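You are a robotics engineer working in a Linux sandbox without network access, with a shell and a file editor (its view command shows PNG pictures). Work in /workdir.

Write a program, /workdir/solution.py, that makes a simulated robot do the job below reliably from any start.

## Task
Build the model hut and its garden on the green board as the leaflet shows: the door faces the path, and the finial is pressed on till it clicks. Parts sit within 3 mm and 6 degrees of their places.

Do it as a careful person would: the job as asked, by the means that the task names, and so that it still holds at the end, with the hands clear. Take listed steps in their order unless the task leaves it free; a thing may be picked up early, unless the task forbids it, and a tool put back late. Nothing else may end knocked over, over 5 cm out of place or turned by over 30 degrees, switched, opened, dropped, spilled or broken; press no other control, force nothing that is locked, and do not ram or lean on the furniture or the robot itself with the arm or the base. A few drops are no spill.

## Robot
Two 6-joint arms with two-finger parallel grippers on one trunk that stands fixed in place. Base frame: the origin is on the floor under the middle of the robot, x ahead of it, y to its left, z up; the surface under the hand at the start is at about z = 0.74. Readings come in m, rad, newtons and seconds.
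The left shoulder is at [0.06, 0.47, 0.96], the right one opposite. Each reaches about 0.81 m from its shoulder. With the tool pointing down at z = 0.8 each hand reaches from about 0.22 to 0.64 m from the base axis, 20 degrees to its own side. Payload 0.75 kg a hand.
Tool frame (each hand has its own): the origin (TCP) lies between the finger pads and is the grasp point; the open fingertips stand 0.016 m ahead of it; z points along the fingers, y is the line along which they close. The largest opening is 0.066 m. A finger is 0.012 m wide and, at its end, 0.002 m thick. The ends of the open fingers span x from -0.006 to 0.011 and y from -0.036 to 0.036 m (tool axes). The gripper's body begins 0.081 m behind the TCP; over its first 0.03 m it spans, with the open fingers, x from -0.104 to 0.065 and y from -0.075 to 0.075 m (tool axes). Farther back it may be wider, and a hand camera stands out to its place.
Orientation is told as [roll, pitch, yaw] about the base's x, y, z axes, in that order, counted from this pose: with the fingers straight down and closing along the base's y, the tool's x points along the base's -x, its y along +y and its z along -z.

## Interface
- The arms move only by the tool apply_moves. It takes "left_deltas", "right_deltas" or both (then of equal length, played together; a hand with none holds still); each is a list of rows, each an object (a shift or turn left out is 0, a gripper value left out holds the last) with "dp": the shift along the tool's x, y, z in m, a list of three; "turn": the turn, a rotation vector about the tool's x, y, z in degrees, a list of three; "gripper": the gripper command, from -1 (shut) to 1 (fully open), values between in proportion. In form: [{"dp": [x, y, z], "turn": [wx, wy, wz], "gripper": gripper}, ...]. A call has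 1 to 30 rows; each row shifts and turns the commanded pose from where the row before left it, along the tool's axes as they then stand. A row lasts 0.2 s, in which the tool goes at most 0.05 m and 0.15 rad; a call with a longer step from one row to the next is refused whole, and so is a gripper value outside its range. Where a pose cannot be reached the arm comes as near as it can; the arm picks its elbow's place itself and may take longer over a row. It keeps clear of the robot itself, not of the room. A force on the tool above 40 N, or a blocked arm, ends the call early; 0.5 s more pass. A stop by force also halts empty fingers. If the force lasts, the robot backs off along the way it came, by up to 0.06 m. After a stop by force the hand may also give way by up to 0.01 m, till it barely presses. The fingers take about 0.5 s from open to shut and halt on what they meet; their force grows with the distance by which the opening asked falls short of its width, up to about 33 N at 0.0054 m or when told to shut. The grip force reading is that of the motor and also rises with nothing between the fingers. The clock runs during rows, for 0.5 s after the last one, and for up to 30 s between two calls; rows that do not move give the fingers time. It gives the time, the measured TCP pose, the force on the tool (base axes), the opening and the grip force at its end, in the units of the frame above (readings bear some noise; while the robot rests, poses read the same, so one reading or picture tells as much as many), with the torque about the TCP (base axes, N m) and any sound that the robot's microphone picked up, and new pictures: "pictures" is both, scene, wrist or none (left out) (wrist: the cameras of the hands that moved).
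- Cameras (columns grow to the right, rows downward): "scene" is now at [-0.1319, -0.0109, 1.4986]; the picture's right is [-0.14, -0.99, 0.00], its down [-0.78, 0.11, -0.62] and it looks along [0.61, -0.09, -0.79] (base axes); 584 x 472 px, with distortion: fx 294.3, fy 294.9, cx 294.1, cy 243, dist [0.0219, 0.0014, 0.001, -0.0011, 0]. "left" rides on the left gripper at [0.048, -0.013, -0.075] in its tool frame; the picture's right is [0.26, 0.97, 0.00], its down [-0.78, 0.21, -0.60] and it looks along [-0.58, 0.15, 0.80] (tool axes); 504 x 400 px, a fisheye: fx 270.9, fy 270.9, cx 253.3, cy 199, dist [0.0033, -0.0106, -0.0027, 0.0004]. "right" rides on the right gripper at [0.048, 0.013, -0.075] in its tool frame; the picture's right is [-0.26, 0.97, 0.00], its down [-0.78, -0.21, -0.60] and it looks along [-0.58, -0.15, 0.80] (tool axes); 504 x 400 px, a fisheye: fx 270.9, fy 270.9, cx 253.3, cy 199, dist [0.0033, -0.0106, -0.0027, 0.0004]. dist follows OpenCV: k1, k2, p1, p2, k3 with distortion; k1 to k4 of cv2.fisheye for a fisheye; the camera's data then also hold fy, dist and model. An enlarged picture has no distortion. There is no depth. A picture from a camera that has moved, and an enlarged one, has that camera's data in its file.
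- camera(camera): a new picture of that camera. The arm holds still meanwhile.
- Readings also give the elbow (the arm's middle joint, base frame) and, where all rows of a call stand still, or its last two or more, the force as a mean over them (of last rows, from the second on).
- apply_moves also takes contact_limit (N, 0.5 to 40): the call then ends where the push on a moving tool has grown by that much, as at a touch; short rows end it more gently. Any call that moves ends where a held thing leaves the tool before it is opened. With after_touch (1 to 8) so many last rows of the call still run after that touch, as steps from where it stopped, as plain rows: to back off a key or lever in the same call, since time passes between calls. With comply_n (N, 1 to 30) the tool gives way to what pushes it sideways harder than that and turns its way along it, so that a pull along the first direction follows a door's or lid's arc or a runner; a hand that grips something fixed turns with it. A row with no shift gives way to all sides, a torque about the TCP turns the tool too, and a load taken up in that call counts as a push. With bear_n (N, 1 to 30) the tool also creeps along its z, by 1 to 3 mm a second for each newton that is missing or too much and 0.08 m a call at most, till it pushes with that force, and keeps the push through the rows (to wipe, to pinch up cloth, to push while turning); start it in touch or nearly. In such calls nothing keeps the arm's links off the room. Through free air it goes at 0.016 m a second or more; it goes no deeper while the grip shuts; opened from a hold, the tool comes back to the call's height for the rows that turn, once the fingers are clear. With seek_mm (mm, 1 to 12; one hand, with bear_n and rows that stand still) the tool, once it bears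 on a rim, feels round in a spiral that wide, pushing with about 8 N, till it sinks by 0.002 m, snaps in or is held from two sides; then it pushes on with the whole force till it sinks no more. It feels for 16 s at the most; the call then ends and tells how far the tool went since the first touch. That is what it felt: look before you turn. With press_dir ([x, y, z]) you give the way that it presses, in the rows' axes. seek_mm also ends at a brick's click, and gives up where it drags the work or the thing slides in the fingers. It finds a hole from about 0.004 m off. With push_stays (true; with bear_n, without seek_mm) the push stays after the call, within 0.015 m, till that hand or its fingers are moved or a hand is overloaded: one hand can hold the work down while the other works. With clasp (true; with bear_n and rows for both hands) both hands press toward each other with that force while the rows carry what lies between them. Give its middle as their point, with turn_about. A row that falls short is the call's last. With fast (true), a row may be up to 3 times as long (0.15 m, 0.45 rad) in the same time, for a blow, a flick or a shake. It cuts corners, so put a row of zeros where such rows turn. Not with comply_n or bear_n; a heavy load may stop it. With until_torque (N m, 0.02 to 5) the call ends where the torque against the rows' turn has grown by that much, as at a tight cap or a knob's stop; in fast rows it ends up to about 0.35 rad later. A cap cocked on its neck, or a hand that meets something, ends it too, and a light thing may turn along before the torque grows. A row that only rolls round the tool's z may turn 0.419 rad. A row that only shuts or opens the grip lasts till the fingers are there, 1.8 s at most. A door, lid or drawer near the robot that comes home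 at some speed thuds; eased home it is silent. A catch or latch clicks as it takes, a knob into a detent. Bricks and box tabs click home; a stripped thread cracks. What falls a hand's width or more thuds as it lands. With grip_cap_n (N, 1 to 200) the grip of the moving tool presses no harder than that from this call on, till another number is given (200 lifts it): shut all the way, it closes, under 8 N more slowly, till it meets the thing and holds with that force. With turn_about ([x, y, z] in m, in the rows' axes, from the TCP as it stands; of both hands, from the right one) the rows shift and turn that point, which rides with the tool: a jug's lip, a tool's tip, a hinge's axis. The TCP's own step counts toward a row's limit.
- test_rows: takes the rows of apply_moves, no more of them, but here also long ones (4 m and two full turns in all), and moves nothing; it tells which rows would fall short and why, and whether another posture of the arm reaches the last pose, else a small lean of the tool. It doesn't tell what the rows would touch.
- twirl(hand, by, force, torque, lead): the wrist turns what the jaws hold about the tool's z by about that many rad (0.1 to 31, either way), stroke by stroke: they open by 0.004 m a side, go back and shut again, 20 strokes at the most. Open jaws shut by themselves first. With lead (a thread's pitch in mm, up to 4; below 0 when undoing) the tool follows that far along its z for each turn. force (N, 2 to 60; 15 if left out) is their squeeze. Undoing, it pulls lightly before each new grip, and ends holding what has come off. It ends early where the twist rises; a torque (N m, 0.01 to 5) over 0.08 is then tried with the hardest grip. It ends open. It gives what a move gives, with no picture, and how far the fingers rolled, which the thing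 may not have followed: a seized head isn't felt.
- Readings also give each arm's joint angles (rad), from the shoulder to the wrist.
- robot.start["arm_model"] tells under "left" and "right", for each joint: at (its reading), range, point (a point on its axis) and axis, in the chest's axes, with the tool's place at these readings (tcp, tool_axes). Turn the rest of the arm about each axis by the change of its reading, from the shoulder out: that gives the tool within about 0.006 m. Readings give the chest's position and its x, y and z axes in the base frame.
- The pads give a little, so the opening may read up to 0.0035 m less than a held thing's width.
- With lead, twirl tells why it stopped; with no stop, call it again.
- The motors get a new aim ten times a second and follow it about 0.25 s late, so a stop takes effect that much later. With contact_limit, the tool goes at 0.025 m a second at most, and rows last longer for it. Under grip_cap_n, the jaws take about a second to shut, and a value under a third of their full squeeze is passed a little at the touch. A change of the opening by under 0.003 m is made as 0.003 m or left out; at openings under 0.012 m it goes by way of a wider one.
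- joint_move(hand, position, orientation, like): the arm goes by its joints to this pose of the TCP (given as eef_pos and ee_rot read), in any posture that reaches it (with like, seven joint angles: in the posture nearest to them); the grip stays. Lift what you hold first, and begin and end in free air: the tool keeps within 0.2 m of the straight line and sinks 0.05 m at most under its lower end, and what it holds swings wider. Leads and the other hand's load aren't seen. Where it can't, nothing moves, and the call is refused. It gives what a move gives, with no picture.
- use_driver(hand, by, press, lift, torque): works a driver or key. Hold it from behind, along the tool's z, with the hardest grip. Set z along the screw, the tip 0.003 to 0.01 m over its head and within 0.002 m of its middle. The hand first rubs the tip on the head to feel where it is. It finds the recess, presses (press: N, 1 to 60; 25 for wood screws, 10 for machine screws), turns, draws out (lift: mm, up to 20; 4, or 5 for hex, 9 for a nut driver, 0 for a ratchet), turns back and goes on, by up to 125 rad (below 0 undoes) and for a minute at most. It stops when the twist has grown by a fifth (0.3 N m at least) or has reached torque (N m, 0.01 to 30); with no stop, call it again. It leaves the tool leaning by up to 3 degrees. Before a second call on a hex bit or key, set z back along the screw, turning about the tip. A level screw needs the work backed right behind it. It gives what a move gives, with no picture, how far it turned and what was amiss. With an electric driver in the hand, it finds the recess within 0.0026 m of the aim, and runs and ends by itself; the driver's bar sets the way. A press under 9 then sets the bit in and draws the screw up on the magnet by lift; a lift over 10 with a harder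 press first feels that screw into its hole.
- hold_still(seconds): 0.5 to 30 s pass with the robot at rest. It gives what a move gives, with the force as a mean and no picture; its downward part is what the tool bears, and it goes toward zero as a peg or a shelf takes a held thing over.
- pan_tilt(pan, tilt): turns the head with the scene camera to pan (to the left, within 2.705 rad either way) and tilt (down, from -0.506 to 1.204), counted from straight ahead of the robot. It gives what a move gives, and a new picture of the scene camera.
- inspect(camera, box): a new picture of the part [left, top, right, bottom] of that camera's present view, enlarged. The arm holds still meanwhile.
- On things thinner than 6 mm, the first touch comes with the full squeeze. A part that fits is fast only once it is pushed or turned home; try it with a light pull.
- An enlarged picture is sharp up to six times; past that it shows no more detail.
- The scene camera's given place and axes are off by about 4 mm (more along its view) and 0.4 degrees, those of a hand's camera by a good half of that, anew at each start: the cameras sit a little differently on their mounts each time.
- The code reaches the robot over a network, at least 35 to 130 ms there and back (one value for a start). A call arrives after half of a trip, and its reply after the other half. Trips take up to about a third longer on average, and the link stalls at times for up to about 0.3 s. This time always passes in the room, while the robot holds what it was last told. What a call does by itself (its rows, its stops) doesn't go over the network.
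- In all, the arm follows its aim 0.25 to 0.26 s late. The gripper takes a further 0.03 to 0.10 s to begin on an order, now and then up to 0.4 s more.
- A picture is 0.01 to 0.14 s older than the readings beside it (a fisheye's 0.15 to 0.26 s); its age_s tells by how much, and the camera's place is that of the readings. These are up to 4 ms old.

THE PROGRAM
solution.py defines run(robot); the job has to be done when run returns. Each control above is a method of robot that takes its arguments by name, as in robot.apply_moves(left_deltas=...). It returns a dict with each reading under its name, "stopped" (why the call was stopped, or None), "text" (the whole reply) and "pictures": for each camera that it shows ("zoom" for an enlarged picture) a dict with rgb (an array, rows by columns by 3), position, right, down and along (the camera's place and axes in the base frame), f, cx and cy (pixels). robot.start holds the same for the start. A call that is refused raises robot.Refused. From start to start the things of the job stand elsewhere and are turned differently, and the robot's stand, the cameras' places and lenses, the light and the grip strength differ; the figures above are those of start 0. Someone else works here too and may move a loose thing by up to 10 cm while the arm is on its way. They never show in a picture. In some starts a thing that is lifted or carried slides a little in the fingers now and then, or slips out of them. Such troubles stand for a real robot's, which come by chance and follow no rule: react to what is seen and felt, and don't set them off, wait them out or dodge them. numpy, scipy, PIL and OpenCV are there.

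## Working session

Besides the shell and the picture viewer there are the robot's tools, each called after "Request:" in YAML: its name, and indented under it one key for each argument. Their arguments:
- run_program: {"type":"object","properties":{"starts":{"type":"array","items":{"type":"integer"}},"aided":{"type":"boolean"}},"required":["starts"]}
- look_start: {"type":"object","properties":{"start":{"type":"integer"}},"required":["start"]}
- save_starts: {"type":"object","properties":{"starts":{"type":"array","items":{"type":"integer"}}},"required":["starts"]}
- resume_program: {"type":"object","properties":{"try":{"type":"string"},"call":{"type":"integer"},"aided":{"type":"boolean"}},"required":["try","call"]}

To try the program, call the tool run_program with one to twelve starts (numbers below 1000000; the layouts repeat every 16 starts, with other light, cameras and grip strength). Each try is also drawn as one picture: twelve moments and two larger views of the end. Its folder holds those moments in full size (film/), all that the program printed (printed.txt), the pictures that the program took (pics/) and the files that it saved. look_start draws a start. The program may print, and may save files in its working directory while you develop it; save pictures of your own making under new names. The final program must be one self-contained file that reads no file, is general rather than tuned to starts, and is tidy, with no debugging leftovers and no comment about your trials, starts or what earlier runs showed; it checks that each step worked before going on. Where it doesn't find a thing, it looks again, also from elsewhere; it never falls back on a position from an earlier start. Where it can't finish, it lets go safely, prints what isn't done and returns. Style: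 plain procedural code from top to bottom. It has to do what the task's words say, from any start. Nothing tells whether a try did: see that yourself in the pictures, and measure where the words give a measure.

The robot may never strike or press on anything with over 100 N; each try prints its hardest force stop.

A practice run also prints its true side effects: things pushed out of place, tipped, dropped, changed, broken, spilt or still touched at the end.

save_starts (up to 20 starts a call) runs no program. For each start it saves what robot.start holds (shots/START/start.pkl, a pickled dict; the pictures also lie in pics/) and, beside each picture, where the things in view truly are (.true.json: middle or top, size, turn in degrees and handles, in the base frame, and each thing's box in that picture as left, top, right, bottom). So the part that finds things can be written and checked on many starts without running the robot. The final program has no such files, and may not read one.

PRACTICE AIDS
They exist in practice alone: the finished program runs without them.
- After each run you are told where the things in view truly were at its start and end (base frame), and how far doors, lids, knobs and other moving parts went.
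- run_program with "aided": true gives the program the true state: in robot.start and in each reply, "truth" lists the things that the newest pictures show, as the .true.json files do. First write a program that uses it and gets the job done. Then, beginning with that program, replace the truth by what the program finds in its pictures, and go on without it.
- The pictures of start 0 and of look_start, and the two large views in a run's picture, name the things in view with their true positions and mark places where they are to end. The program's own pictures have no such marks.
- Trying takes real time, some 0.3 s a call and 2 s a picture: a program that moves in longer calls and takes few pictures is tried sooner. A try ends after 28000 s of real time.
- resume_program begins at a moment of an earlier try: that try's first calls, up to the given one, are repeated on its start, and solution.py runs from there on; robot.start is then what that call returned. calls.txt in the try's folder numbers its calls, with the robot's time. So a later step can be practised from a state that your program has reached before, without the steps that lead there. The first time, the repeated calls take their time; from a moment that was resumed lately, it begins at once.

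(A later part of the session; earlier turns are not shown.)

```bash
cd /workdir; cat src/d_see.py src/e_find.py
```

```text
# ---------------------------------------------------------------- cameras

def given_pose(picture):
    axes = np.array([picture['right'], picture['down'], picture['along']], float).T
    u, _, v = np.linalg.svd(axes)
    return pose(picture['position'], u @ v)


def make_view(picture, camera):
    rgb = np.asarray(picture['rgb'], np.float32)
    return {'camera': camera, 'rgb': rgb, 'log': np.log(cv2.GaussianBlur(rgb, (0, 0), 0.7) + 10),
            'focal': np.array([picture['f'], picture.get('fy', picture['f'])]),
            'centre': np.array([picture['cx'], picture['cy']]), 'lens': picture.get('model'),
            'dist': picture.get('dist'), 'size': np.array(rgb.shape[1::-1]), 'hidden': np.zeros(rgb.shape[:2], np.uint8),
            'blurred': {}}


def bend(view, x, y, z):
    """Camera coordinates to the picture plane, with the lens's distortion."""
    k = view['dist']
    if view['lens'] == 'fisheye':
        r = np.hypot(x, y) + 1e-12
        a = np.arctan2(r, z)
        b = np.minimum(a, 1.3) ** 2
        scale = a * (1 + b * (k[0] + b * (k[1] + b * (k[2] + b * k[3])))) / r
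        return np.stack([x * scale, y * scale], -1)
    z = np.maximum(z, 1e-3)
    x, y = x / z, y / z
    if view['lens'] == 'radial':
        b = x * x + y * y
        scale = 1 + b * (k[0] + b * (k[1] + b * k[4]))
        x, y = (x * scale + 2 * k[2] * x * y + k[3] * (b + 2 * x * x),
                y * scale + k[2] * (b + 2 * y * y) + 2 * k[3] * x * y)
    return np.stack([x, y], -1)


def pixels(view, points):
    local = carry(inverse(placed(view['camera'])), points)
    return bend(view, local[..., 0], local[..., 1], local[..., 2]) * view['focal'] + view['centre']


def rays(view, spots):
    want = (np.asarray(spots, float) - view['centre']) / view['focal']
    flat = want.copy()
    for _ in range(1 if view['lens'] is None else 5):
        if view['lens'] == 'fisheye':
            a = length(flat)[..., None] + 1e-12
            local = np.concatenate([flat * np.sin(a) / a, np.cos(a)], -1)
        else:
            local = np.concatenate([flat, np.ones_like(flat[..., :1])], -1)
        flat = flat + want - bend(view, local[..., 0], local[..., 1], local[..., 2])
    return unit(local) @ placed(view['camera'])[:3, :3].T


def on_level(view, spots, z):
    eye, way = placed(view['camera'])[:3, 3], rays(view, spots)
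    return eye + way * ((z - eye[2]) / way[..., 2])[..., None]


def sample(image, spots):
    spots = np.asarray(spots, np.float32)
    if spots.size == 0:
        return np.zeros(spots.shape[:-1] + image.shape[2:])
    grid = spots.reshape(len(spots), -1, 2)
    found = [cv2.remap(image, grid[k:k + 30000], None, cv2.INTER_LINEAR, borderMode=cv2.BORDER_REPLICATE)
             for k in range(0, len(grid), 30000)]
    return np.concatenate(found).reshape(spots.shape[:-1] + image.shape[2:])


def in_sight(view, spots, margin=3):
    inside = np.all((spots > margin) & (spots < view['size'] - 1 - margin), -1)
    return inside & (sample(view['hidden'], spots) == 0)


def hide(view, points, grow):
    """Masks the outline of these points, grown by so many pixels."""
    local = carry(inverse(placed(view['camera'])), points)
    points = points[local[:, 2] > 0.3 * length(local)]
    if len(points) > 2:
        outline = cv2.convexHull(np.clip(pixels(view, points), -4000, 4000).astype(np.int32))
        cv2.fillConvexPoly(view['hidden'], outline, 1)
        cv2.polylines(view['hidden'], [outline], True, 1, int(np.clip(2 * grow, 1, 200)))


def hide_arms(world, view):
    eye = placed(view['camera'])[:3, 3]
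    along = np.linspace(0, 1, 8)[:, None, None]
    for arm in world['arms']:
        own = rides_on(view['camera'], arm)
        T = placed(arm['hand'])
        unsure = np.sqrt(world['cover'][arm['slot'], arm['slot']].trace()) * 0.1 + 1.5 * MM
        for piece, at in hand_pieces(arm, arm['opening']):
            for solid in piece['solids'][:1 if own and piece is arm['palm'] else None]:
                ends = solid['edges'][:, :2]
                points = carry(T @ at, (ends[:, 0] * along + ends[:, 1] * (1 - along)).reshape(-1, 3))
                near = max(length(points - eye).mean(), 0.06)
                hide(view, points, 2 + view['focal'][0] * (0.8 * MM if own else unsure) / near)
        if not own:
            _, joints, _ = chain(arm, arm['q'] + arm['offsets'])
            for a, b in ((joints[1], joints[2]), (joints[2], joints[3]), (joints[3], joints[3] + 0.03 * T[:3, 2])):
                points = np.linspace(a, b, 8)
                hide(view, points, view['focal'][0] * 0.055 / length(points - eye).min())
    if view['lens'] == 'fisheye':
        view['hidden'] |= cv2.dilate((view['rgb'].max(2) < 4).astype(np.uint8), np.ones((9, 9)))


def take(world, camera, point=None, radius=None):
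    """A new picture of a camera; with a point, an enlarged one of what lies within a radius of it."""
    if point is None:
        picture = world['robot'].camera(camera=camera['name'])['pictures'][camera['name']]
    else:
        whole = camera['whole']
        half = radius * whole['focal'][0] / length(point - placed(camera)[:3, 3])
        half = np.clip(half, whole['size'][0] / 13, whole['size'][1] / 2 - 2)
        spot = np.clip(pixels(whole, point), half, whole['size'] - 1 - half)
        frame = [int(round(edge)) for edge in (*(spot - half), *(spot + half))]
        picture = world['robot'].inspect(camera=camera['name'], box=frame)['pictures']['zoom']
    given = camera['given']
    if camera['parent'] is not None:
        arm = camera['parent']['parent']
        note(world, arm, shifted(arm['read'], picture['position'] - (arm['read'] @ given)[:3, 3]))
        given = arm['read'] @ given
    view = make_view(picture, body('lens', T=inverse(given) @ given_pose(picture), parent=camera))
    hide_arms(world, view)
    return view


# ---------------------------------------------------------------- what a camera should see

def cast(things, eye, ways):
    """For each ray: the distance to the first solid, its stuff and its normal there."""
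    far = np.full(len(ways), 9.0)
    stuff = np.zeros(len(ways), int)
    normal = np.tile(UP, (len(ways), 1))
    for thing in things:
        T = placed(thing)
        start, local = carry(inverse(T), eye), ways @ T[:3, :3]
        for solid in thing['solids']:
            to = solid['middle'] - start
            along = local @ to
            near = np.flatnonzero((to @ to - along ** 2 < solid['reach'] ** 2) & (along > -solid['reach']))
            if len(near) == 0:
                continue
            way = local[near] + 1e-12
            t, hit, face = cast_hull(solid, start, way) if 'planes' in solid else cast_cone(solid, start, way)
            hit &= (t > 0) & (t < far[near])
            far[near[hit]] = t[hit]
            stuff[near[hit]] = STUFFS.index(solid['stuff'])
            normal[near[hit]] = face[hit] @ T[:3, :3].T
    return far, stuff, normal


def cast_hull(solid, start, way):
    planes = solid['planes']
    rate = way @ planes[:, :3].T
    t = -(planes[:, :3] @ start + planes[:, 3]) / rate
    entering = np.where(rate < 0, t, -9.0)
    first = entering.max(1)
    return first, first < np.where(rate >= 0, t, 9.0).min(1), planes[entering.argmax(1), :3]


def cast_cone(solid, start, way):
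    x, y, r0, z0, r1, z1 = solid['cone']
    slope = (r1 - r0) / (z1 - z0)
    off, r = start[:2] - (x, y), r0 + slope * (start[2] - z0)
    ends = np.sort((np.array([z0, z1]) - start[2]) / way[:, 2:], 1)
    a = (way[:, :2] ** 2).sum(1) - (slope * way[:, 2]) ** 2
    b = way[:, :2] @ off - slope * way[:, 2] * r
    c = off @ off - r * r
    cap = a * ends[:, 0] ** 2 + 2 * b * ends[:, 0] + c <= 0
    root = b * b - a * c
    t = np.where(cap, ends[:, 0], (-b - np.sqrt(np.abs(root))) / a)
    side = unit(np.column_stack([unit(off + t[:, None] * way[:, :2]), np.full(len(t), -slope)]))
    return t, cap | ((root >= 0) & (t >= ends[:, 0]) & (t <= ends[:, 1])), np.where(cap[:, None], -np.sign(way[:, 2:]) * UP, side)


def edge_points(solid, eye, spacing):
    """Points on a solid's edges and outline: rows of (point, tangent, one normal, the other normal)."""
    rows = [np.zeros((0, 4, 3))]
    lines = list(solid.get('edges', []))
    if 'cone' in solid:
        x, y, r0, z0, r1, z1 = solid['cone']
        for r, z, one, other in solid['rings']:
            count = int(np.clip(2 * np.pi * r / spacing, 12, 120))
            a = (np.arange(count) + 0.5) * 2 * np.pi / count
            out = np.column_stack([np.cos(a), np.sin(a), 0 * a])
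            rows.append(np.stack([out * r + (x, y, z), np.cross(UP, out), out * one[0] + UP * one[1],
                                  out * other[0] + UP * other[1]], 1))
        off = eye[:2] - (x, y)
        graze = (r0 + (r1 - r0) / (z1 - z0) * (eye[2] - z0)) / (length(off) + 1e-9)
        if abs(graze) < 1 and not solid['flat']:
            for a in np.arctan2(off[1], off[0]) + np.arccos(graze) * np.array([-1, 1]):
                out = np.array([np.cos(a), np.sin(a), 0])
                lines.append([out * r0 + (x, y, z0), out * r1 + (x, y, z1), -out, out])
    for a, b, one, other in lines:
        count = int(np.clip(np.round(length(b - a) / spacing), 0, 40))
        part = np.empty((count, 4, 3))
        part[:, 0] = a + np.outer((np.arange(count) + 0.5) / max(count, 1), b - a)
        part[:, 1:] = unit(b - a), one, other
        rows.append(part)
    return np.concatenate(rows)


TONE = np.array([[0.577, 0.577, 0.577], [1.77, -1.77, 0.0], [1.02, 1.02, -2.04]])
TONES = np.log(np.array([COLOURS[name] for name in STUFFS]) + 10.0) @ TONE.T
SIDE_TONE = np.array([-0.8, 0.2, 0.35])


def in_frame(view, things):
    """The things that may show in a view."""
    ways = rays(view, view['size'] * np.array([(0.5, 0.5), (0, 0), (0, 1), (1, 0), (1, 1)]))
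    wide = np.arccos((ways[1:] @ ways[0]).min())
    middles = [middle_of(thing) - placed(view['camera'])[:3, 3] for thing in things]
    return [thing for thing, middle in zip(things, middles)
            if np.arccos(0.9999 * unit(middle) @ ways[0]) < wide + np.arcsin(min(1.0, thing['reach'] / length(middle))) + 0.03]


def expected_edges(view, things, others=(), spacing=7.0):
    """The edges of the things that this view should show, with the change of colour across each."""
    eye = placed(view['camera'])[:3, 3]
    local, owner, own, flat = [np.zeros((0, 4, 3))], [], [], []
    for index, thing in enumerate(things):
        from_eye = carry(inverse(placed(thing)), eye)
        for solid in thing['solids']:
            gap = spacing * max(length(solid['middle'] - from_eye), 0.05) / view['focal'][0]
            rows = edge_points(solid, from_eye, min(gap, 0.6 * solid['reach']))
            local.append(rows)
            owner += [index] * len(rows)
            own += [STUFFS.index(solid['stuff'])] * len(rows)
            flat += [solid['flat']] * len(rows)
    local, owner, own, flat = np.concatenate(local), np.array(owner, int), np.array(own, int), np.array(flat, bool)
    poses = np.array([placed(thing) for thing in things]).reshape(-1, 4, 4)[owner]
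    turned_rows = np.einsum('nij,nkj->nki', poses[:, :3, :3], local)
    points = turned_rows[:, 0] + poses[:, :3, 3]
    facing = np.einsum('nki,ni->nk', turned_rows[:, 2:], unit(eye - points))
    crease = (facing.min(1) > 0) & ~flat
    sharp = (turned_rows[:, 2] * turned_rows[:, 3]).sum(1) < 0.85
    spots = pixels(view, points)
    run = pixels(view, points + 1e-4 * turned_rows[:, 1]) - spots
    keep = (facing.max(1) > 0) & (sharp | ~crease) & in_sight(view, spots)
    shown = length(run) * length(points - eye) / (1e-4 * view['focal'][0])
    keep = np.flatnonzero(keep & (shown > 0.15) & (1.3 * shown > np.arange(len(run)) * 0.618 % 1))
    across = unit(run[keep])[:, ::-1] * (1, -1)
    probes = spots[keep, None] + across[:, None] * np.array([-2.6, -0.8, 0, 0.8, 2.6])[:, None]
    far, stuff, normal = cast(list(things) + list(others), eye, rays(view, probes).reshape(-1, 3))
    far, stuff, normal = far.reshape(-1, 5), stuff.reshape(-1, 5), normal.reshape(-1, 5, 3)
    good = (far[:, 2] > length(points[keep] - eye) - 0.7 * MM) & (stuff[:, 0] == stuff[:, 1]) & (stuff[:, 3] == stuff[:, 4])
    good &= (stuff[:, 1] == own[keep]) | (stuff[:, 3] == own[keep])
    coloured = stuff[:, 1] != stuff[:, 3]
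    plain = ((normal[:, 0] * normal[:, 1]).sum(1) > 0.9) & ((normal[:, 3] * normal[:, 4]).sum(1) > 0.9)
    good &= np.where(coloured, ~crease[keep], plain & ((normal[:, 1] * normal[:, 3]).sum(1) < 0.85))
    tones = TONES[stuff] + SIDE_TONE * (1 - np.maximum(normal[..., 2:], 0))
    change = tones[:, 4] - tones[:, 0]
    keep = keep[good]
    return {'view': view, 'things': list(things), 'owner': owner[keep], 'local': local[keep, 0], 'across': across[good],
            'change': change[good], 'coloured': coloured[good],
            'grain': np.hypot(1.0, 0.45 * MM * view['focal'][0] / length(points[keep] - eye))}


# ---------------------------------------------------------------- fitting the belief to the pictures

def edge_places(edges):
    poses = np.array([placed(thing) for thing in edges['things']]).reshape(-1, 4, 4)[edges['owner']]
    return np.einsum('nij,nj->ni', poses[:, :3, :3], edges['local']) + poses[:, :3, 3]


def edge_motion(world, edges, spread):
    """Where the edge points lie in the picture, and how each column of the spread moves them."""
    view, points = edges['view'], edge_places(edges)
    spots = pixels(view, points)
    slope = np.stack([pixels(view, points + 1e-5 * axis) - spots for axis in np.eye(3)], -1) / 1e-5
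    slope = np.concatenate([slope, np.cross(points[:, None], slope)], -1)
    motion = np.zeros((len(points), 2, spread.shape[1]))
    own = sway(world, view['camera'])
    for index, thing in enumerate(edges['things']):
        mine = edges['owner'] == index
        motion[mine] = slope[mine] @ ((sway(world, thing) - own) @ spread)
    return spots, motion


def likeness(found, change):
    """From 0 to 1: how well the change of colour found across an edge suits the one expected, shade allowed for."""
    change = change + np.clip(found - change, (-0.5, 0, 0), (0.5, 0, 0))
    strength = length(found) + 1e-6
    suit = np.maximum((found * unit(change)).sum(-1) / strength, 0)
    return suit ** 3 * (1 - np.exp(-(strength / (0.3 * length(change) + 0.07)) ** 2))


def match(edges, spots, reach, any_edge):
    """Seeks each edge across its expected place; gives the offsets in pixels and how sure each is.
    An edge that doesn't show the expected colours counts only with the weight any_edge."""
    view, across = edges['view'], edges['across']
    reach = np.ceil(reach * np.median(edges['grain']))
    steps = np.arange(-reach - 2, reach + 2.01, 0.5)
    line = spots[:, None] + across[:, None] * steps[:, None]
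    side = across[:, None, ::-1] * (1.5, -1.5)
    logs = (sample(view['log'], line - side) + sample(view['log'], line) + sample(view['log'], line + side)) / 3
    tones, bright = logs @ TONE.T, np.exp(logs)
    found = (tones[:, 6:] - tones[:, :-6])[:, 1:-1]
    like = np.maximum(likeness(found, edges['change'][:, None]) * edges['coloured'][:, None],
                      any_edge * (1 - np.exp(-(length(found) / 0.2) ** 2)))
    sharp = length(bright[:, 4:-2] - bright[:, 2:-4])
    peak = (sharp[:, 1:-1] >= sharp[:, :-2]) & (sharp[:, 1:-1] > sharp[:, 2:]) & in_sight(view, line[:, 4:-4])
    steep = np.sqrt(sharp[:, 1:-1] / (sharp[:, 1:-1].max(1, keepdims=True) + 1e-6))
    best = (like * peak * steep * np.exp(-0.7 * (steps[4:-4] / reach) ** 2)).argmax(1)
    n = np.arange(len(best))
    a, b, c = sharp[n, best], sharp[n, best + 1], sharp[n, best + 2]
    return steps[4:-4][best] + np.clip(0.25 * (a - c) / (a - 2 * b + c - 1e-9), -0.25, 0.25), (like * peak)[n, best]


def agreement(view, spots, across, change, width):
    """From 0 to 1 for each spot: how well a blurred picture shows the expected change of colour there."""
    width = round(width, 1)
    if width not in view['blurred']:
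        view['blurred'][width] = (cv2.GaussianBlur(view['log'], (0, 0), 0.5 * width) @ TONE.T).astype(np.float32)
    found = sample(view['blurred'][width], spots + across * width) - sample(view['blurred'][width], spots - across * width)
    suit = np.clip((found * change).sum(-1) / (0.8 * length(change) ** 2 + 0.05), 0, 1) * likeness(found, change)
    return np.where(in_sight(view, spots), suit, 0.15)


def search(world, groups, spread, tries=400):
    """Random search, coarse to fine, for the step that lays the colour edges best on the pictures."""
    random = np.random.default_rng(1)
    sets, rows = [], [np.zeros((0, spread.shape[1]))]
    for edges in groups:
        spots, motion = edge_motion(world, edges, spread)
        unsure = length(np.einsum('ni,nij->nj', edges['across'], motion)) > 1.2 * edges['grain']
        pick = random.permutation(np.flatnonzero(edges['coloured'] & unsure))[:200]
        if len(pick) > 5:
            sets.append((edges, pick, spots[pick], motion[pick]))
            rows.append(motion[pick].reshape(2 * len(pick), -1) / np.sqrt(len(pick)))
    _, sizes, ways = np.linalg.svd(np.concatenate(rows), full_matrices=False)
    ways = ways[sizes > 0.6][:9]
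    if len(ways) == 0:
        return np.zeros(spread.shape[1])
    middle, scatter = np.zeros(len(ways)), 1.2 * np.eye(len(ways))
    for level in range(6):
        noise = random.standard_normal((tries * (4 if level == 0 else 1), len(ways)))
        noise[0] = 0
        guesses = middle + noise @ scatter.T
        score = -0.2 * (guesses ** 2).sum(1)
        for edges, pick, spots, motion in sets:
            across, motion = edges['across'][pick], motion @ ways.T
            width = np.clip(0.4 * np.median(length(np.einsum('ni,nij->nj', across, motion @ scatter))), 1.5, 8.0)
            at = spots + (guesses @ motion.reshape(-1, len(ways)).T).reshape(len(guesses), -1, 2)
            score += agreement(edges['view'], at, across, edges['change'][pick], width).sum(1)
        best = guesses[np.argsort(-score)[:tries // 16]]
        middle = 0.5 * (best[0] + best.mean(0))
        scatter = np.linalg.cholesky(np.atleast_2d(np.cov(best.T)) + 0.08 * scatter @ scatter.T)
    return middle @ ways


def all_edges(world, views, things, spacing):
    groups = [expected_edges(view, in_frame(view, things), in_frame(view, without(known(world), *things)), spacing)
              for view in views]
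    return [edges for edges in groups if len(edges['owner'])]


def known(world):
    return [thing for thing in world['things'] if thing['found']]


def fit(world, views, things, needed=(), least=0.5):
    """Moves the estimates till the edges of the things lie on the pictures, and notes for each thing
    how many of its colour edges were in sight and what share was found. Keeps the result only if the needed show."""
    homes = snapshot(world)
    values, ways = np.linalg.eigh(world['cover'])
    spread = ways * np.sqrt(np.maximum(values, 0))
    guess = search(world, all_edges(world, views, things, 11.0), spread)
    for stage, reach in enumerate((4.0, 2.5, 1.7, 1.3)):
        nudge(world, homes, spread @ guess)
        if stage % 2 == 0:
            groups = all_edges(world, views, things, 7.0)
        rows, misses, trust = [np.zeros((0, len(spread)))], [np.zeros(0)], [np.zeros(0)]
        for edges in groups:
            spots, motion = edge_motion(world, edges, spread)
            edges['miss'], edges['like'] = match(edges, spots, reach, 0.3 * (stage > 1))
            rows.append(np.einsum('ni,nij->nj', edges['across'] / edges['grain'][:, None], motion))
            misses.append(edges['miss'] / edges['grain'])
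            trust.append(edges['like'])
        rows, misses, trust = np.concatenate(rows), np.concatenate(misses), np.concatenate(trust)
        step = np.zeros(len(spread))
        for scale in reach * np.array([0.7, 0.5, 0.35, 0.3]):
            weight = 0.6 * trust / (1 + ((misses - rows @ step) / scale) ** 2) ** 1.5
            normal = rows.T @ (rows * weight[:, None]) + np.eye(len(spread))
            step = np.linalg.solve(normal, rows.T @ (weight * misses) - guess)
        guess = guess + step
    for thing in world['things']:
        hits = [np.zeros(0)] + [(np.minimum(edges['like'] / 0.45, 1) * (np.abs(edges['miss']) < 0.9 * edges['grain']))[
            edges['coloured'] & (edges['owner'] == index)] for edges in groups
            for index, other in enumerate(edges['things']) if rides_on(other, thing)]
        hits = np.concatenate(hits)
        thing['count'], thing['share'] = len(hits), hits.sum() / max(len(hits), 1)
    good = all(thing['count'] >= 8 and thing['share'] >= least for thing in needed)
    nudge(world, homes, spread @ guess * good)
    if good:
        world['cover'] = spread @ np.linalg.solve(normal, spread.T)
    return good


# ---------------------------------------------------------------- finding things

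RESTING = doubt((0.2, 0.2, 0.1), (0.05, 0.05, 0.1))
WORK_MIDDLE = np.array([0.45, 0.0, TABLE_Z])


def add_thing(world, name, form, parent=None, T=None, spread=RESTING):
    thing = track(world, body(name, form, T, parent), spread)
    thing.update(found=False, share=0.0, count=0)
    world['things'].append(thing)
    return thing


def make_world(robot):
    world = {'robot': robot, 'cover': np.zeros((0, 0)), 'tracked': [], 'things': [], 'sounds': ''}
    world['arms'] = [make_arm(world, side, robot.start) for side in SIDES]
    world['head'] = track(world, body('scene'), doubt((3, 3, 6), 0.4))
    world['board'] = add_thing(world, 'board', shape(board_solids(), block(260, 200, LAWN)))
    world['leaflet'] = add_thing(world, 'leaflet', shape(leaflet_solids()))
    world['trays'] = [add_thing(world, 'rack', tray_shape(rack_solids())), add_thing(world, 'tray', tray_shape(stand_solids()))]
    world['parts'] = [add_thing(world, name, SHAPES[name], tray, pose(np.array([x, y, TRAY_FLOOR]) * MM), doubt((0.6, 0.6, 0.1), 0.3))
                      for tray, packed in zip(world['trays'], (RACK, TRAY)) for name, x, y in packed]
    return world


def family(world, thing):
    return [other for other in world['things'] if rides_on(other, thing)]


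def set_found(world, thing, found):
    for other in family(world, thing):
        other['found'] = found


def turns_of(thing, z):
    """The ways in which a thing may stand on a surface at height z."""
    period = SYMMETRY.get(thing['name'], 2 * np.pi)
    count = max(1, int(np.ceil(period * min(thing['reach'], 0.1) / 0.013)))
    return [pose((0, 0, z), rot_z(period * k / count)) for k in range(count)]


def scan(world, view, thing, stances, centre, radius):
    """Slides a thing over a disc of the table in each stance; gives its likeliest poses, the best first."""
    pixel = length(centre - placed(view['camera'])[:3, 3]) / view['focal'][0]
    step = max(1.8 * pixel, min(thing['reach'], 0.15) / 14)
    grid = np.mgrid[-radius:radius:step, -radius:radius:step, 0:1].reshape(3, -1).T
    grid = grid[length(grid) < radius] + centre * (1, 1, 0)
    grid = grid[np.all(np.abs(pixels(view, grid + centre * UP) / view['size'] - 0.5) < 0.5, -1)]
    seen_at = on_level(view, view['centre'], TABLE_Z) * (1, 1, 0)
    clear = {**view, 'hidden': 0 * view['hidden']}
    guesses = []
    for stance in stances:
        thing['parent'], thing['T'] = None, shifted(stance, seen_at)
        edges = expected_edges(clear, family(world, thing), spacing=4.0)
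        order = np.random.default_rng(1).permutation(np.flatnonzero(edges['coloured']))
        points, places = edge_places(edges) - seen_at, grid
        for count, finer in ((24, 3), (120, 1)):
            pick = order[:count]
            if len(pick) < 6 or len(places) == 0:
                break
            spots = pixels(view, places[:, None] + points[pick])
            width = max(1.5, step / pixel * finer / 3)
            score = agreement(view, spots, edges['across'][pick], edges['change'][pick], width).mean(1)
            best = np.argsort(-score)[:40]
            if finer == 1:
                guesses += [(score[k], shifted(stance, places[k])) for k in best]
            places = (places[best, None] + np.mgrid[-1:2, -1:2, 0:1].reshape(3, -1).T * step / finer).reshape(-1, 3)
    poses, others = [], without(known(world), *family(world, thing))
    for _, T in sorted(guesses, key=lambda guess: -guess[0])[:400]:
        new = all(length((T - other)[:3, 3]) > 3 * step or length(vector_of(T[:3, :3].T @ other[:3, :3])) > 0.6 for other in poses)
        if new and len(poses) < 4 and all(gap_between(thing, other, inverse(placed(other)) @ T, 0) > -8 * MM for other in others):
            poses.append(T)
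    return poses


def scene_view(world, thing, extra=0.02):
    return take(world, world['head'], middle_of(thing), thing['reach'] + extra)


def find(world, views, thing, stances, centre, radius, least=0.55):
    """Seeks a thing in pictures of the scene camera, and confirms it in an enlarged one."""
    set_found(world, thing, False)
    guesses = [scan(world, view, thing, stances, centre, radius) for view in views]
    for T in [poses[rank] for rank in range(4) for poses in guesses if rank < len(poses)]:
        put(world, thing, None, T, doubt((4, 4, 0.2), (0.05, 0.05, 3)))
        if fit(world, [scene_view(world, thing)], known(world) + family(world, thing), [thing], least):
            set_found(world, thing, True)
            return True
    return False


def aim_head(world, pan, tilt):
    picture = world['robot'].pan_tilt(pan=pan, tilt=tilt)['pictures']['scene']
    head = world['head']
    put(world, head, None, given_pose(picture), doubt((3, 3, 6), 0.4))
    head.update(given=given_pose(picture), whole=make_view(picture, head))


def survey(world):
    """Finds the board, the leaflet and all parts with the scene camera."""
    aim_head(world, 0.0, 0.9)
    view = take(world, world['head'], WORK_MIDDLE, 0.62)
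    for thing in [world['board']] + world['trays']:
        find(world, [view], thing, turns_of(thing, TABLE_Z), WORK_MIDDLE, 0.65)
    facing = [pose((0, 0, TABLE_Z), rot_z(a * DEG)) for a in range(-120, -59, 4)]
    find(world, [view], world['leaflet'], facing, WORK_MIDDLE + (0.25, 0, 0), 0.35, 0.2)
```

```bash
cd /workdir; cat src/f_move.py src/g_plan.py
```

```text
# ---------------------------------------------------------------- moving an arm

def true_joints(arm, T=None):
    """The readings at which the hand will truly be at a pose, the present one if none is given."""
    return arm['q'] if T is None else joints_for(arm, T @ inverse(arm['hand']['T'])) - arm['offsets']


def hand_at(arm, q):
    return tool_at(arm, q + arm['offsets'])


def take_in(world, arm, reply):
    side = arm['name']
    note(world, arm, read_pose(reply, side))
    arm['opening'] = reply[side + '_gripper_width'] / MM
    arm['force'] = np.array(reply.get(side + '_mean force', reply[side + '_force']))
    arm['lead'] = lead_of(arm, arm['force'], reply[side + '_moment'])
    world['sounds'] += str(reply.get('heard') or '')


def play(world, arm, rows, **options):
    """Runs rows and lets the arm come to rest; tells whether the rows ran to their end."""
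    for first in range(0, len(rows), 26):
        rest = [{}] * (4 if first + 26 >= len(rows) else 0)
        reply = world['robot'].apply_moves(**{arm['name'] + '_deltas': rows[first:first + 26] + rest}, **options)
        take_in(world, arm, reply)
        if reply['stopped']:
            return False
    return True


def rows_through(arm, aims, pace):
    """Rows that take the aim through these joint angles, at most pace mm a row; None is a pause."""
    rows, q = [], arm['q'] + arm['lead']
    T = tool_at(arm, q)
    for aim in aims:
        if aim is None:
            rows.append({})
            continue
        way = [tool_at(arm, between) for between in np.linspace(q, aim, 7)]
        steps = np.array([step_of(inverse(a) @ b) for a, b in zip(way, way[1:])])
        count = int(np.ceil(6 * max(length(steps[:, :3]).max() / (pace * MM), length(steps[:, 3:]).max() / (0.0033 * pace), 1e-6)))
        for between in np.linspace(q, aim, count + 1)[1:]:
            following = tool_at(arm, between)
            step = step_of(inverse(T) @ following)
            rows.append({'dp': step[:3].tolist(), 'turn': np.degrees(step[3:]).tolist()})
            T = following
        q = aim
    return rows


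def follow(world, arm, path, pace=40.0):
    """Takes the joints through a path of readings, aiming ahead by what sag and friction hold back."""
    aims, q = [], arm['q']
    slack = arm['lead'] - friction_of(arm, q)[0]
    for goal in path:
        if goal is not None:
            sag, friction = friction_of(arm, goal)
            slack, q = np.clip(np.clip(slack, -friction, friction) + 2 * (goal - q), -friction, friction), goal
        aims.append(None if goal is None else goal + sag + slack)
    return play(world, arm, rows_through(arm, aims, pace))


def straight(arm, start, goal, step=0.008):
    """Readings along the straight way between two poses of the hand."""
    way = step_of(inverse(start) @ goal)
    count = 1 + int(max(length(way[:3]) / step, length(way[3:]) / 0.1))
    return [true_joints(arm, start @ step_pose(way * k / count)) for k in range(1, count + 1)]


def error_of(arm, goal, point):
    """The shift of a point of the hand and the turn that would bring the hand to the goal, in the room's axes."""
    T = placed(arm['hand'])
    return np.concatenate([carry(goal, point) - carry(T, point), vector_of(goal[:3, :3] @ T[:3, :3].T)])


GRID = np.mgrid[-4:5, -4:5, -4:5].reshape(3, -1).T


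def creep(world, arm, shift, point, push=0.0):
    """Shifts a point of the hand by a little. The step is the one that is likeliest to do it, given how far each joint
    is from overcoming its friction. A push that is pent up counts toward the shift, so repeated steps press no harder;
    push is the force with which the point is to bear on what is under it."""
    effect = jacobian(arm, arm['q'] + arm['offsets'], carry(placed(arm['hand']), point))
    rates = np.linalg.inv(effect)[:, :3]
    sag, friction = friction_of(arm, arm['q'])
    slack, best = arm['lead'] - sag + GIVE * effect[2] * push, shift - UP * push * 2 * MM
    edge = np.clip(slack, -friction, friction)
    slack = edge + np.sign(slack) * np.maximum(np.abs(slack) - 1.15 * friction - 0.0005, 0)
    for size in (12.0, 4.0, 1.3, 0.4, 0.12):
        steps = best + GRID * size * MM
        cost = 0.1 * (length(steps - shift) / (MM + 3 * MM * push)) ** 2
        for scale in (1.0,) if push else (0.8, 1.0, 1.2):
            pull = steps @ rates.T + slack + (scale - 1) * edge
            moved = (pull - np.clip(pull, -scale * friction, scale * friction)) @ effect[:3].T
            cost += (((moved - shift) / (np.array([0.2, 0.2, 0.7]) * MM)) ** 2).sum(1)
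        best = steps[cost.argmin()]
    count = 1 + int(length(best) / (10 * MM))
    return play(world, arm, [{'dp': (tool_at(arm, arm['q'] + arm['lead'])[:3, :3].T @ best / count).tolist()}] * count)


def set_grip(world, arm, opening, **options):
    return play(world, arm, [{'gripper': float(np.clip(opening / (FULL_OPENING / 2) - 1, -1, 1))}], **options)


# ---------------------------------------------------------------- free ways

def obstacles(world, arm, *left_out):
    """The shapes that the arm has to keep clear of, each with the inverse of its pose."""
    things = [thing for thing in without(known(world), *left_out) if not rides_on(thing, arm)]
    found = [(thing, inverse(placed(thing))) for thing in things]
    for other in without(world['arms'], arm):
        found += [(piece, inverse(placed(other['hand']) @ at)) for piece, at in hand_pieces(other, other['opening'])]
    return found


def clearance(pieces, poses, fixed, enough=0.03):
    """The least gap that pieces riding on a hand leave to the table and the obstacles, over poses of the hand."""
    middles = np.array([carry(inverse(back), form['middle']) for form, back in fixed]).reshape(-1, 3)
    reaches = np.array([form['reach'] for form, _ in fixed])
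    for T in poses:
        for piece, at in pieces:
            here = T @ at
            enough = min(enough, (piece['skin'] @ here[2, :3]).min() + here[2, 3] - TABLE_Z)
            for k in np.flatnonzero(length(middles - carry(here, piece['middle'])) < reaches + piece['reach'] + enough):
                enough = gap_between(piece, fixed[k][0], fixed[k][1] @ here, enough)
            if enough < -0.002:
                return enough
    return enough


def carried(arm):
    return hand_pieces(arm, arm['opening']) + ([] if arm['holds'] is None else [(arm['holds'], arm['holds']['T'])])


def travel(world, arm, goal, pace=40.0):
    """Goes to a pose by the lowest way that keeps clear of all that is known."""
    start, end = arm['q'], true_joints(arm, goal)
    pieces, fixed = carried(arm), obstacles(world, arm)
    best = None
    for rise in (0.0, 0.02, 0.04, 0.07, 0.1, 0.14, 0.19, 0.25):
        path = [start, end]
        if rise > 0:
            top = max(hand_at(arm, q)[2, 3] for q in path) + rise - 0.02
            path = [start, raised(arm, start, top), raised(arm, end, top), end]
        way = np.concatenate([np.linspace(a, b, 2 + int(length((b - a) * (0.6, 0.6, 0.4, 0.2, 0.2, 0.1)) / 0.012))
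                              for a, b in zip(path, path[1:])])
        poses = [hand_at(arm, q) for q in way]
        gaps = np.array([clearance(pieces + [forearm_piece(arm, T)], [T], fixed) for T in poses])
        due = [gaps[k] - 0.002 + 0.3 * length(np.array(poses)[:, :3, 3] - poses[k][:3, 3]) for k in (0, -1)]
        spare = (gaps - np.minimum(np.min(due, 0), 0.018)).min()
        if best is None or spare > best[0]:
            best = spare, path
        if spare >= 0:
            break
    path = best[1]
    return follow(world, arm, path[1:] if len(path) == 2 else [path[1], None, path[2], None, path[3]], pace)


def raised(arm, q, height):
    """Readings with the hand straight above where it is at q, or swung up from the shoulder if that is out of reach."""
    T = hand_at(arm, q)
    rise = max(height - T[2, 3], 0.0)
    for share in (1.0, 0.75, 0.5, 0.25, 0.0):
        above = shifted(T, UP * rise * share)
        if leeway(arm, above) > -0.03:
            break
    return true_joints(arm, above) - (0, rise * (1 - share) / length(T[:2, 3] - arm['shoulder'][:2]), 0, 0, 0, 0)


def park(world, arm):
    goal = pose((0.3, np.sign(arm['shoulder'][1]) * 0.55, 1.08), FINGERS_DOWN)
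    if length(error_of(arm, goal, np.zeros(3))[:3]) > 0.04:
        travel(world, arm, goal)


def pointing(heading_of_tilt, tilt, roll):
    """A hand's turn: fingers leaning by tilt towards a heading, rolled about their own axis."""
    return rot_z(heading_of_tilt) @ rot_y(-tilt) @ FINGERS_DOWN @ rot_z(roll)


def calibrate(world, arm):
    """Looks at the board and at the arm's own tray from several sides, which tells how its readings are off."""
    near = sorted(world['parts'], key=lambda part: length(middle_of(part) - arm['shoulder']))
    tray = np.mean([middle_of(part) for part in near if part['found'] and middle_of(part)[1] * arm['shoulder'][1] > 0], 0)
    board = middle_of(world['board'])
    plan = [(board, 0, 0), (board, 80, 25), (board, 155, -15), (tray, 110, 0), (tray, 10, 30), (tray, -80, -30),
            (board, -150, 20), (board, -70, -25)]
    for count, (target, roll, swing) in enumerate(plan):
        away = np.arctan2(*(target - arm['shoulder'])[1::-1])
        for tilt, back in [(tilt, back) for back in (0, 0.04, 0.08, 0.12) for tilt in (10, 20, 30, 40)]:
            turn = pointing(away + swing * DEG, tilt * DEG, roll * DEG)
            aside = (turn @ (0.07, 0, -0.1)) * (1, 1, 0) - back * rot_z(away)[:, 0]
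            goal = pose(target * (1, 1, 0) + aside + UP * (TABLE_Z + 0.12 + 0.02 * (count < 2)), turn)
            if leeway(arm, goal) > 0.03 and clearance(carried(arm), [goal], obstacles(world, arm)) > 0.025:
                travel(world, arm, goal)
                fit(world, [take(world, arm['camera'])], known(world), [world['board']] if target is board else [], 0.45)
                break


# ---------------------------------------------------------------- choosing a grip

# For each kind of part: the heading of the line along which the fingers close, the width there,
# the height at which the fingers cross the part's axis, and the lowest height that they reach.
GRIPS = {'post': [(90, 20, 66, 53)], 'plain wall': [(90, 6, 63, 55.5)],
         'door wall': [(90, 6, 63, 55.5), (270, 6, 63, 55.5)], 'window wall': [(90, 6, 63, 55.5), (270, 6, 63, 55.5)],
         'fence': [(90, 6, 31, 20), (0, 52, 31, 20)], 'barrel': [(0, 26, 32, 20)], 'finial': [(0, 24, 8.5, 3)],
         'large roof': [(0, 28, 36, 29.8)], 'medium roof': [(0, 28, 28, 22)], 'small roof': [(0, 14, 34, 28)],
         'trunk': [(0, 16, 45, 33)], 'wide crown': [(0, 56, 12, 4)], 'small crown': [(0, 40, 10, 3)]}
HOVER = 0.035


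def grips_of(name):
    """The poses of a hand that holds such a part, in the part's frame, with the width held and a cost."""
    for across, width, cross, low in GRIPS[name]:
        for tilt in np.radians(np.arange(-60, 61, 6)):
            beyond = min((cross + 2 * abs(np.sin(tilt)) - low - 5 * abs(np.sin(tilt))) / np.cos(tilt), 16.0)
            turn = pointing((across - 90) * DEG, tilt, 0)
            middle = UP * (low + 5 * abs(np.sin(tilt)) + beyond * np.cos(tilt))
            yield pose((middle + turn[:, 2] * (beyond - FINGERTIP)) * MM, turn), width, ((tilt - 0.15) / 0.7) ** 2


def alike(name, T):
    """All poses in which a part looks the same as at T."""
    period = SYMMETRY.get(name, 2 * np.pi) or np.pi / 12
    return [T @ pose(turn=rot_z(a)) for a in np.arange(0, 2 * np.pi - 0.01, period)]


def opening_for(width):
    return min(width + 16, FULL_OPENING)


def reach_cost(arm, T, rise):
    room = min(leeway(arm, T), leeway(arm, shifted(T, UP * rise)) + 0.02)
    return np.inf if room < 0.04 else (0.06 / room) ** 2 + 0.15 * joints_for(arm, T)[3] ** 2


def room_cost(world, arm, part, at, T, opening, fixed):
    """What it costs that the hand at T comes near other things, or hides the part at its pose from the scene camera."""
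    palm, *fingers = hand_pieces(arm, opening)
    poses = [shifted(T, UP * rise) for rise in (0, 0.015, 0.035)]
    gap = min(clearance([palm, forearm_piece(arm, T)], poses, fixed + [(part, inverse(at))], 0.03) - 0.008,
              clearance(fingers, poses, fixed, 0.012))
    if gap < 0.002:
        return np.inf
    eye = placed(world['head'])[:3, 3]
    points = carry(at, part['skin'][::1 + len(part['skin']) // 40])
    far = cast([body('piece', piece, T @ offset) for piece, offset in [palm] + fingers], eye, unit(points - eye))[0]
    return (0.003 / gap) ** 2 + 0.8 * np.mean(far < length(points - eye))


def best_end(world, arm, part, options, grip, opening, fixed, bound=np.inf):
    """The cheapest of a part's poses [(cost of reach, pose), ...] for a hand that holds it so."""
    best = bound, None
    for cost, at in options:
        if cost < best[0]:
            cost += room_cost(world, arm, part, at, at @ grip, opening, fixed)
            best = (cost, at) if cost < best[0] else best
    return best if best[1] is not None else (np.inf, None)


def ranked(arm, name, T, grip, rise):
    return sorted([(reach_cost(arm, at @ grip, rise), at) for at in alike(name, T)], key=lambda option: option[0])


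def plan(world, part, start, goal, depth, bound=np.inf):
    """The best way to take a part from one pose to another: (cost, arm, the hand's pose in the part's frame, width)."""
    drafts = []
    fixed = [(thing, inverse(placed(thing))) for thing in without(known(world), part)]
    for arm in world['arms']:
        for grip, width, cost in grips_of(part['name']):
            goals = ranked(arm, part['name'], goal, grip, depth + 0.02)
            if goals[0][0] < np.inf:
                starts = ranked(arm, part['name'], start, grip, HOVER)
                drafts.append((cost + starts[0][0] + goals[0][0], cost, arm, grip, width, starts, goals))
    best = bound, None, None, None
    for least, cost, arm, grip, width, starts, goals in sorted(drafts, key=lambda draft: draft[0]):
        if least < best[0]:
            cost += best_end(world, arm, part, goals, grip, opening_for(width), fixed, best[0] - cost - starts[0][0])[0]
            if cost < np.inf:
                first, at = best_end(world, arm, part, starts, grip, opening_for(width), fixed, best[0] - cost)
                best = best if at is None else (cost + first, arm, inverse(start) @ at @ grip, width)
    return best


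def free_spots(world, part):
    """Where a part can stand free, on the lawn or on the table between the trays: (what it stands on, its pose there).
    The spots that both arms reach best come first."""
    board = world['board']
    holes = skin_of([solid for solid in board['solids'] if solid['stuff'] == 'hole'])[:, :2]
    foot = part['skin'][part['skin'][:, 2] < part['skin'][:, 2].min() + 1.5 * MM] * (1, 1, 0)
    foot = np.concatenate([foot, foot / 2]) * min(1.0, 0.035 / length(foot).max())
    front = min(carry(placed(tray), tray['skin'])[:, 0].min() for tray in world['trays'])
    period = SYMMETRY.get(part['name'], 2 * np.pi)
    spots = []
    for x, y in np.mgrid[front:0.6:0.012, -0.15:0.15:0.012].reshape(2, -1).T:
        for turn in np.arange(0, period - 0.01, np.pi / 6) if period else [0.0]:
            T = pose((x, y, TABLE_Z), rot_z(turn))
            sole = carry(inverse(placed(board)) @ T, foot)[:, :2]
            if np.all(np.abs(sole) < (0.126, 0.096)):
                if 'roof' in part['name'] or length(sole[:, None] - holes).min() > 6 * MM:
                    spots.append((board, shifted(T, UP * LAWN * MM)))
            elif x > front + part['reach'] and np.any(np.abs(sole.mean(0)) > (0.13, 0.1)):
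                if all(np.any(np.abs(carry(inverse(placed(tray)), T[:3, 3])[:2]) > TRAY_HALF * MM) for tray in world['trays']):
                    spots.append((None, T))
    for base, T in sorted(spots, key=lambda spot: max(length(spot[1][:3, 3] - arm['shoulder']) for arm in world['arms'])):
        others = [(thing, inverse(placed(thing))) for thing in without(known(world), part, base)]
        if clearance([(part, np.eye(4))], [shifted(T, UP * 0.016)], others, 0.015) > 0.012:
            yield base, T


def plan_via(world, part, goal, depth, bound):
    """A spot where one hand leaves a part for the other: what it stands on, its pose, and the plan to bring it there."""
    best, tried = (bound, None, None, None), []
    for base, T in free_spots(world, part):
        if all(length((T - other)[:2, 3]) > 0.035 or abs(wrapped(heading(T) - heading(other))) > 0.4 for other in tried):
            tried.append(T)
            second = plan(world, part, T, goal, depth, best[0] - 0.3)
            first = plan(world, part, placed(part), T, 0.0, best[0] - second[0]) if second[1] else second
            if first[1] is not None:
                best = first[0] + second[0], base, T, first
            if len(tried) >= (12 if best[2] is not None else 30):
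                break
    return best[1:]


def make_step(name, base, T, depth):
    """A kind of part, what it is set on, its pose there and how deep it goes in."""
    return {'name': name, 'base': base, 'T': T, 'depth': depth, 'part': None, 'guides': [],
            'view': max(0.75 * SHAPES[name]['reach'] + 0.015, 0.035)}


def make_steps(world):
    """The leaflet's steps in their order."""
    x, y = HUT
    steps = [('post', 'board', (a, b, 10), 0, 10) for a, b in POST_HOLES]
    steps += [('door wall', 'board', (x, y - 38, LAWN), 0, 70), ('window wall', 'board', (x + 38, y, LAWN), 90, 70),
              ('window wall', 'board', (x - 38, y, LAWN), -90, 70), ('plain wall', 'board', (x, y + 38, LAWN), 180, 70),
              ('large roof', 'board', (x, y, 82), 0, 8), ('medium roof', 'large roof', (0, 0, 28), 0, 14),
              ('small roof', 'medium roof', (0, 0, 20), 0, 14), ('finial', 'small roof', (0, 0, 26), 0, 12),
              ('trunk', 'board', (*TREE_HOLE, 10), 0, 10), ('wide crown', 'trunk', (0, 0, 55), 0, 40),
              ('small crown', 'trunk', (0, 0, 79), 0, 16)]
    steps += [('fence', 'board', (a, b, 10), 0, 10) for a, b in FENCE_SLOTS] + [('barrel', 'board', (*BARREL_HOLE, 10), 0, 10)]
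    named = {thing['name']: thing for thing in world['things']}
    steps = [make_step(name, named[base], pose(np.array(place) * MM, rot_z(turn * DEG)), depth * MM)
             for name, base, place, turn, depth in steps]
    for step in steps[4:9]:
        step['guides'] = [post for post in steps[:4] if length((post['T'] - step['T'])[:2, 3]) < 60 * MM]
    return steps


def seat_of(step):
    return placed(step['base']) @ step['T']
```

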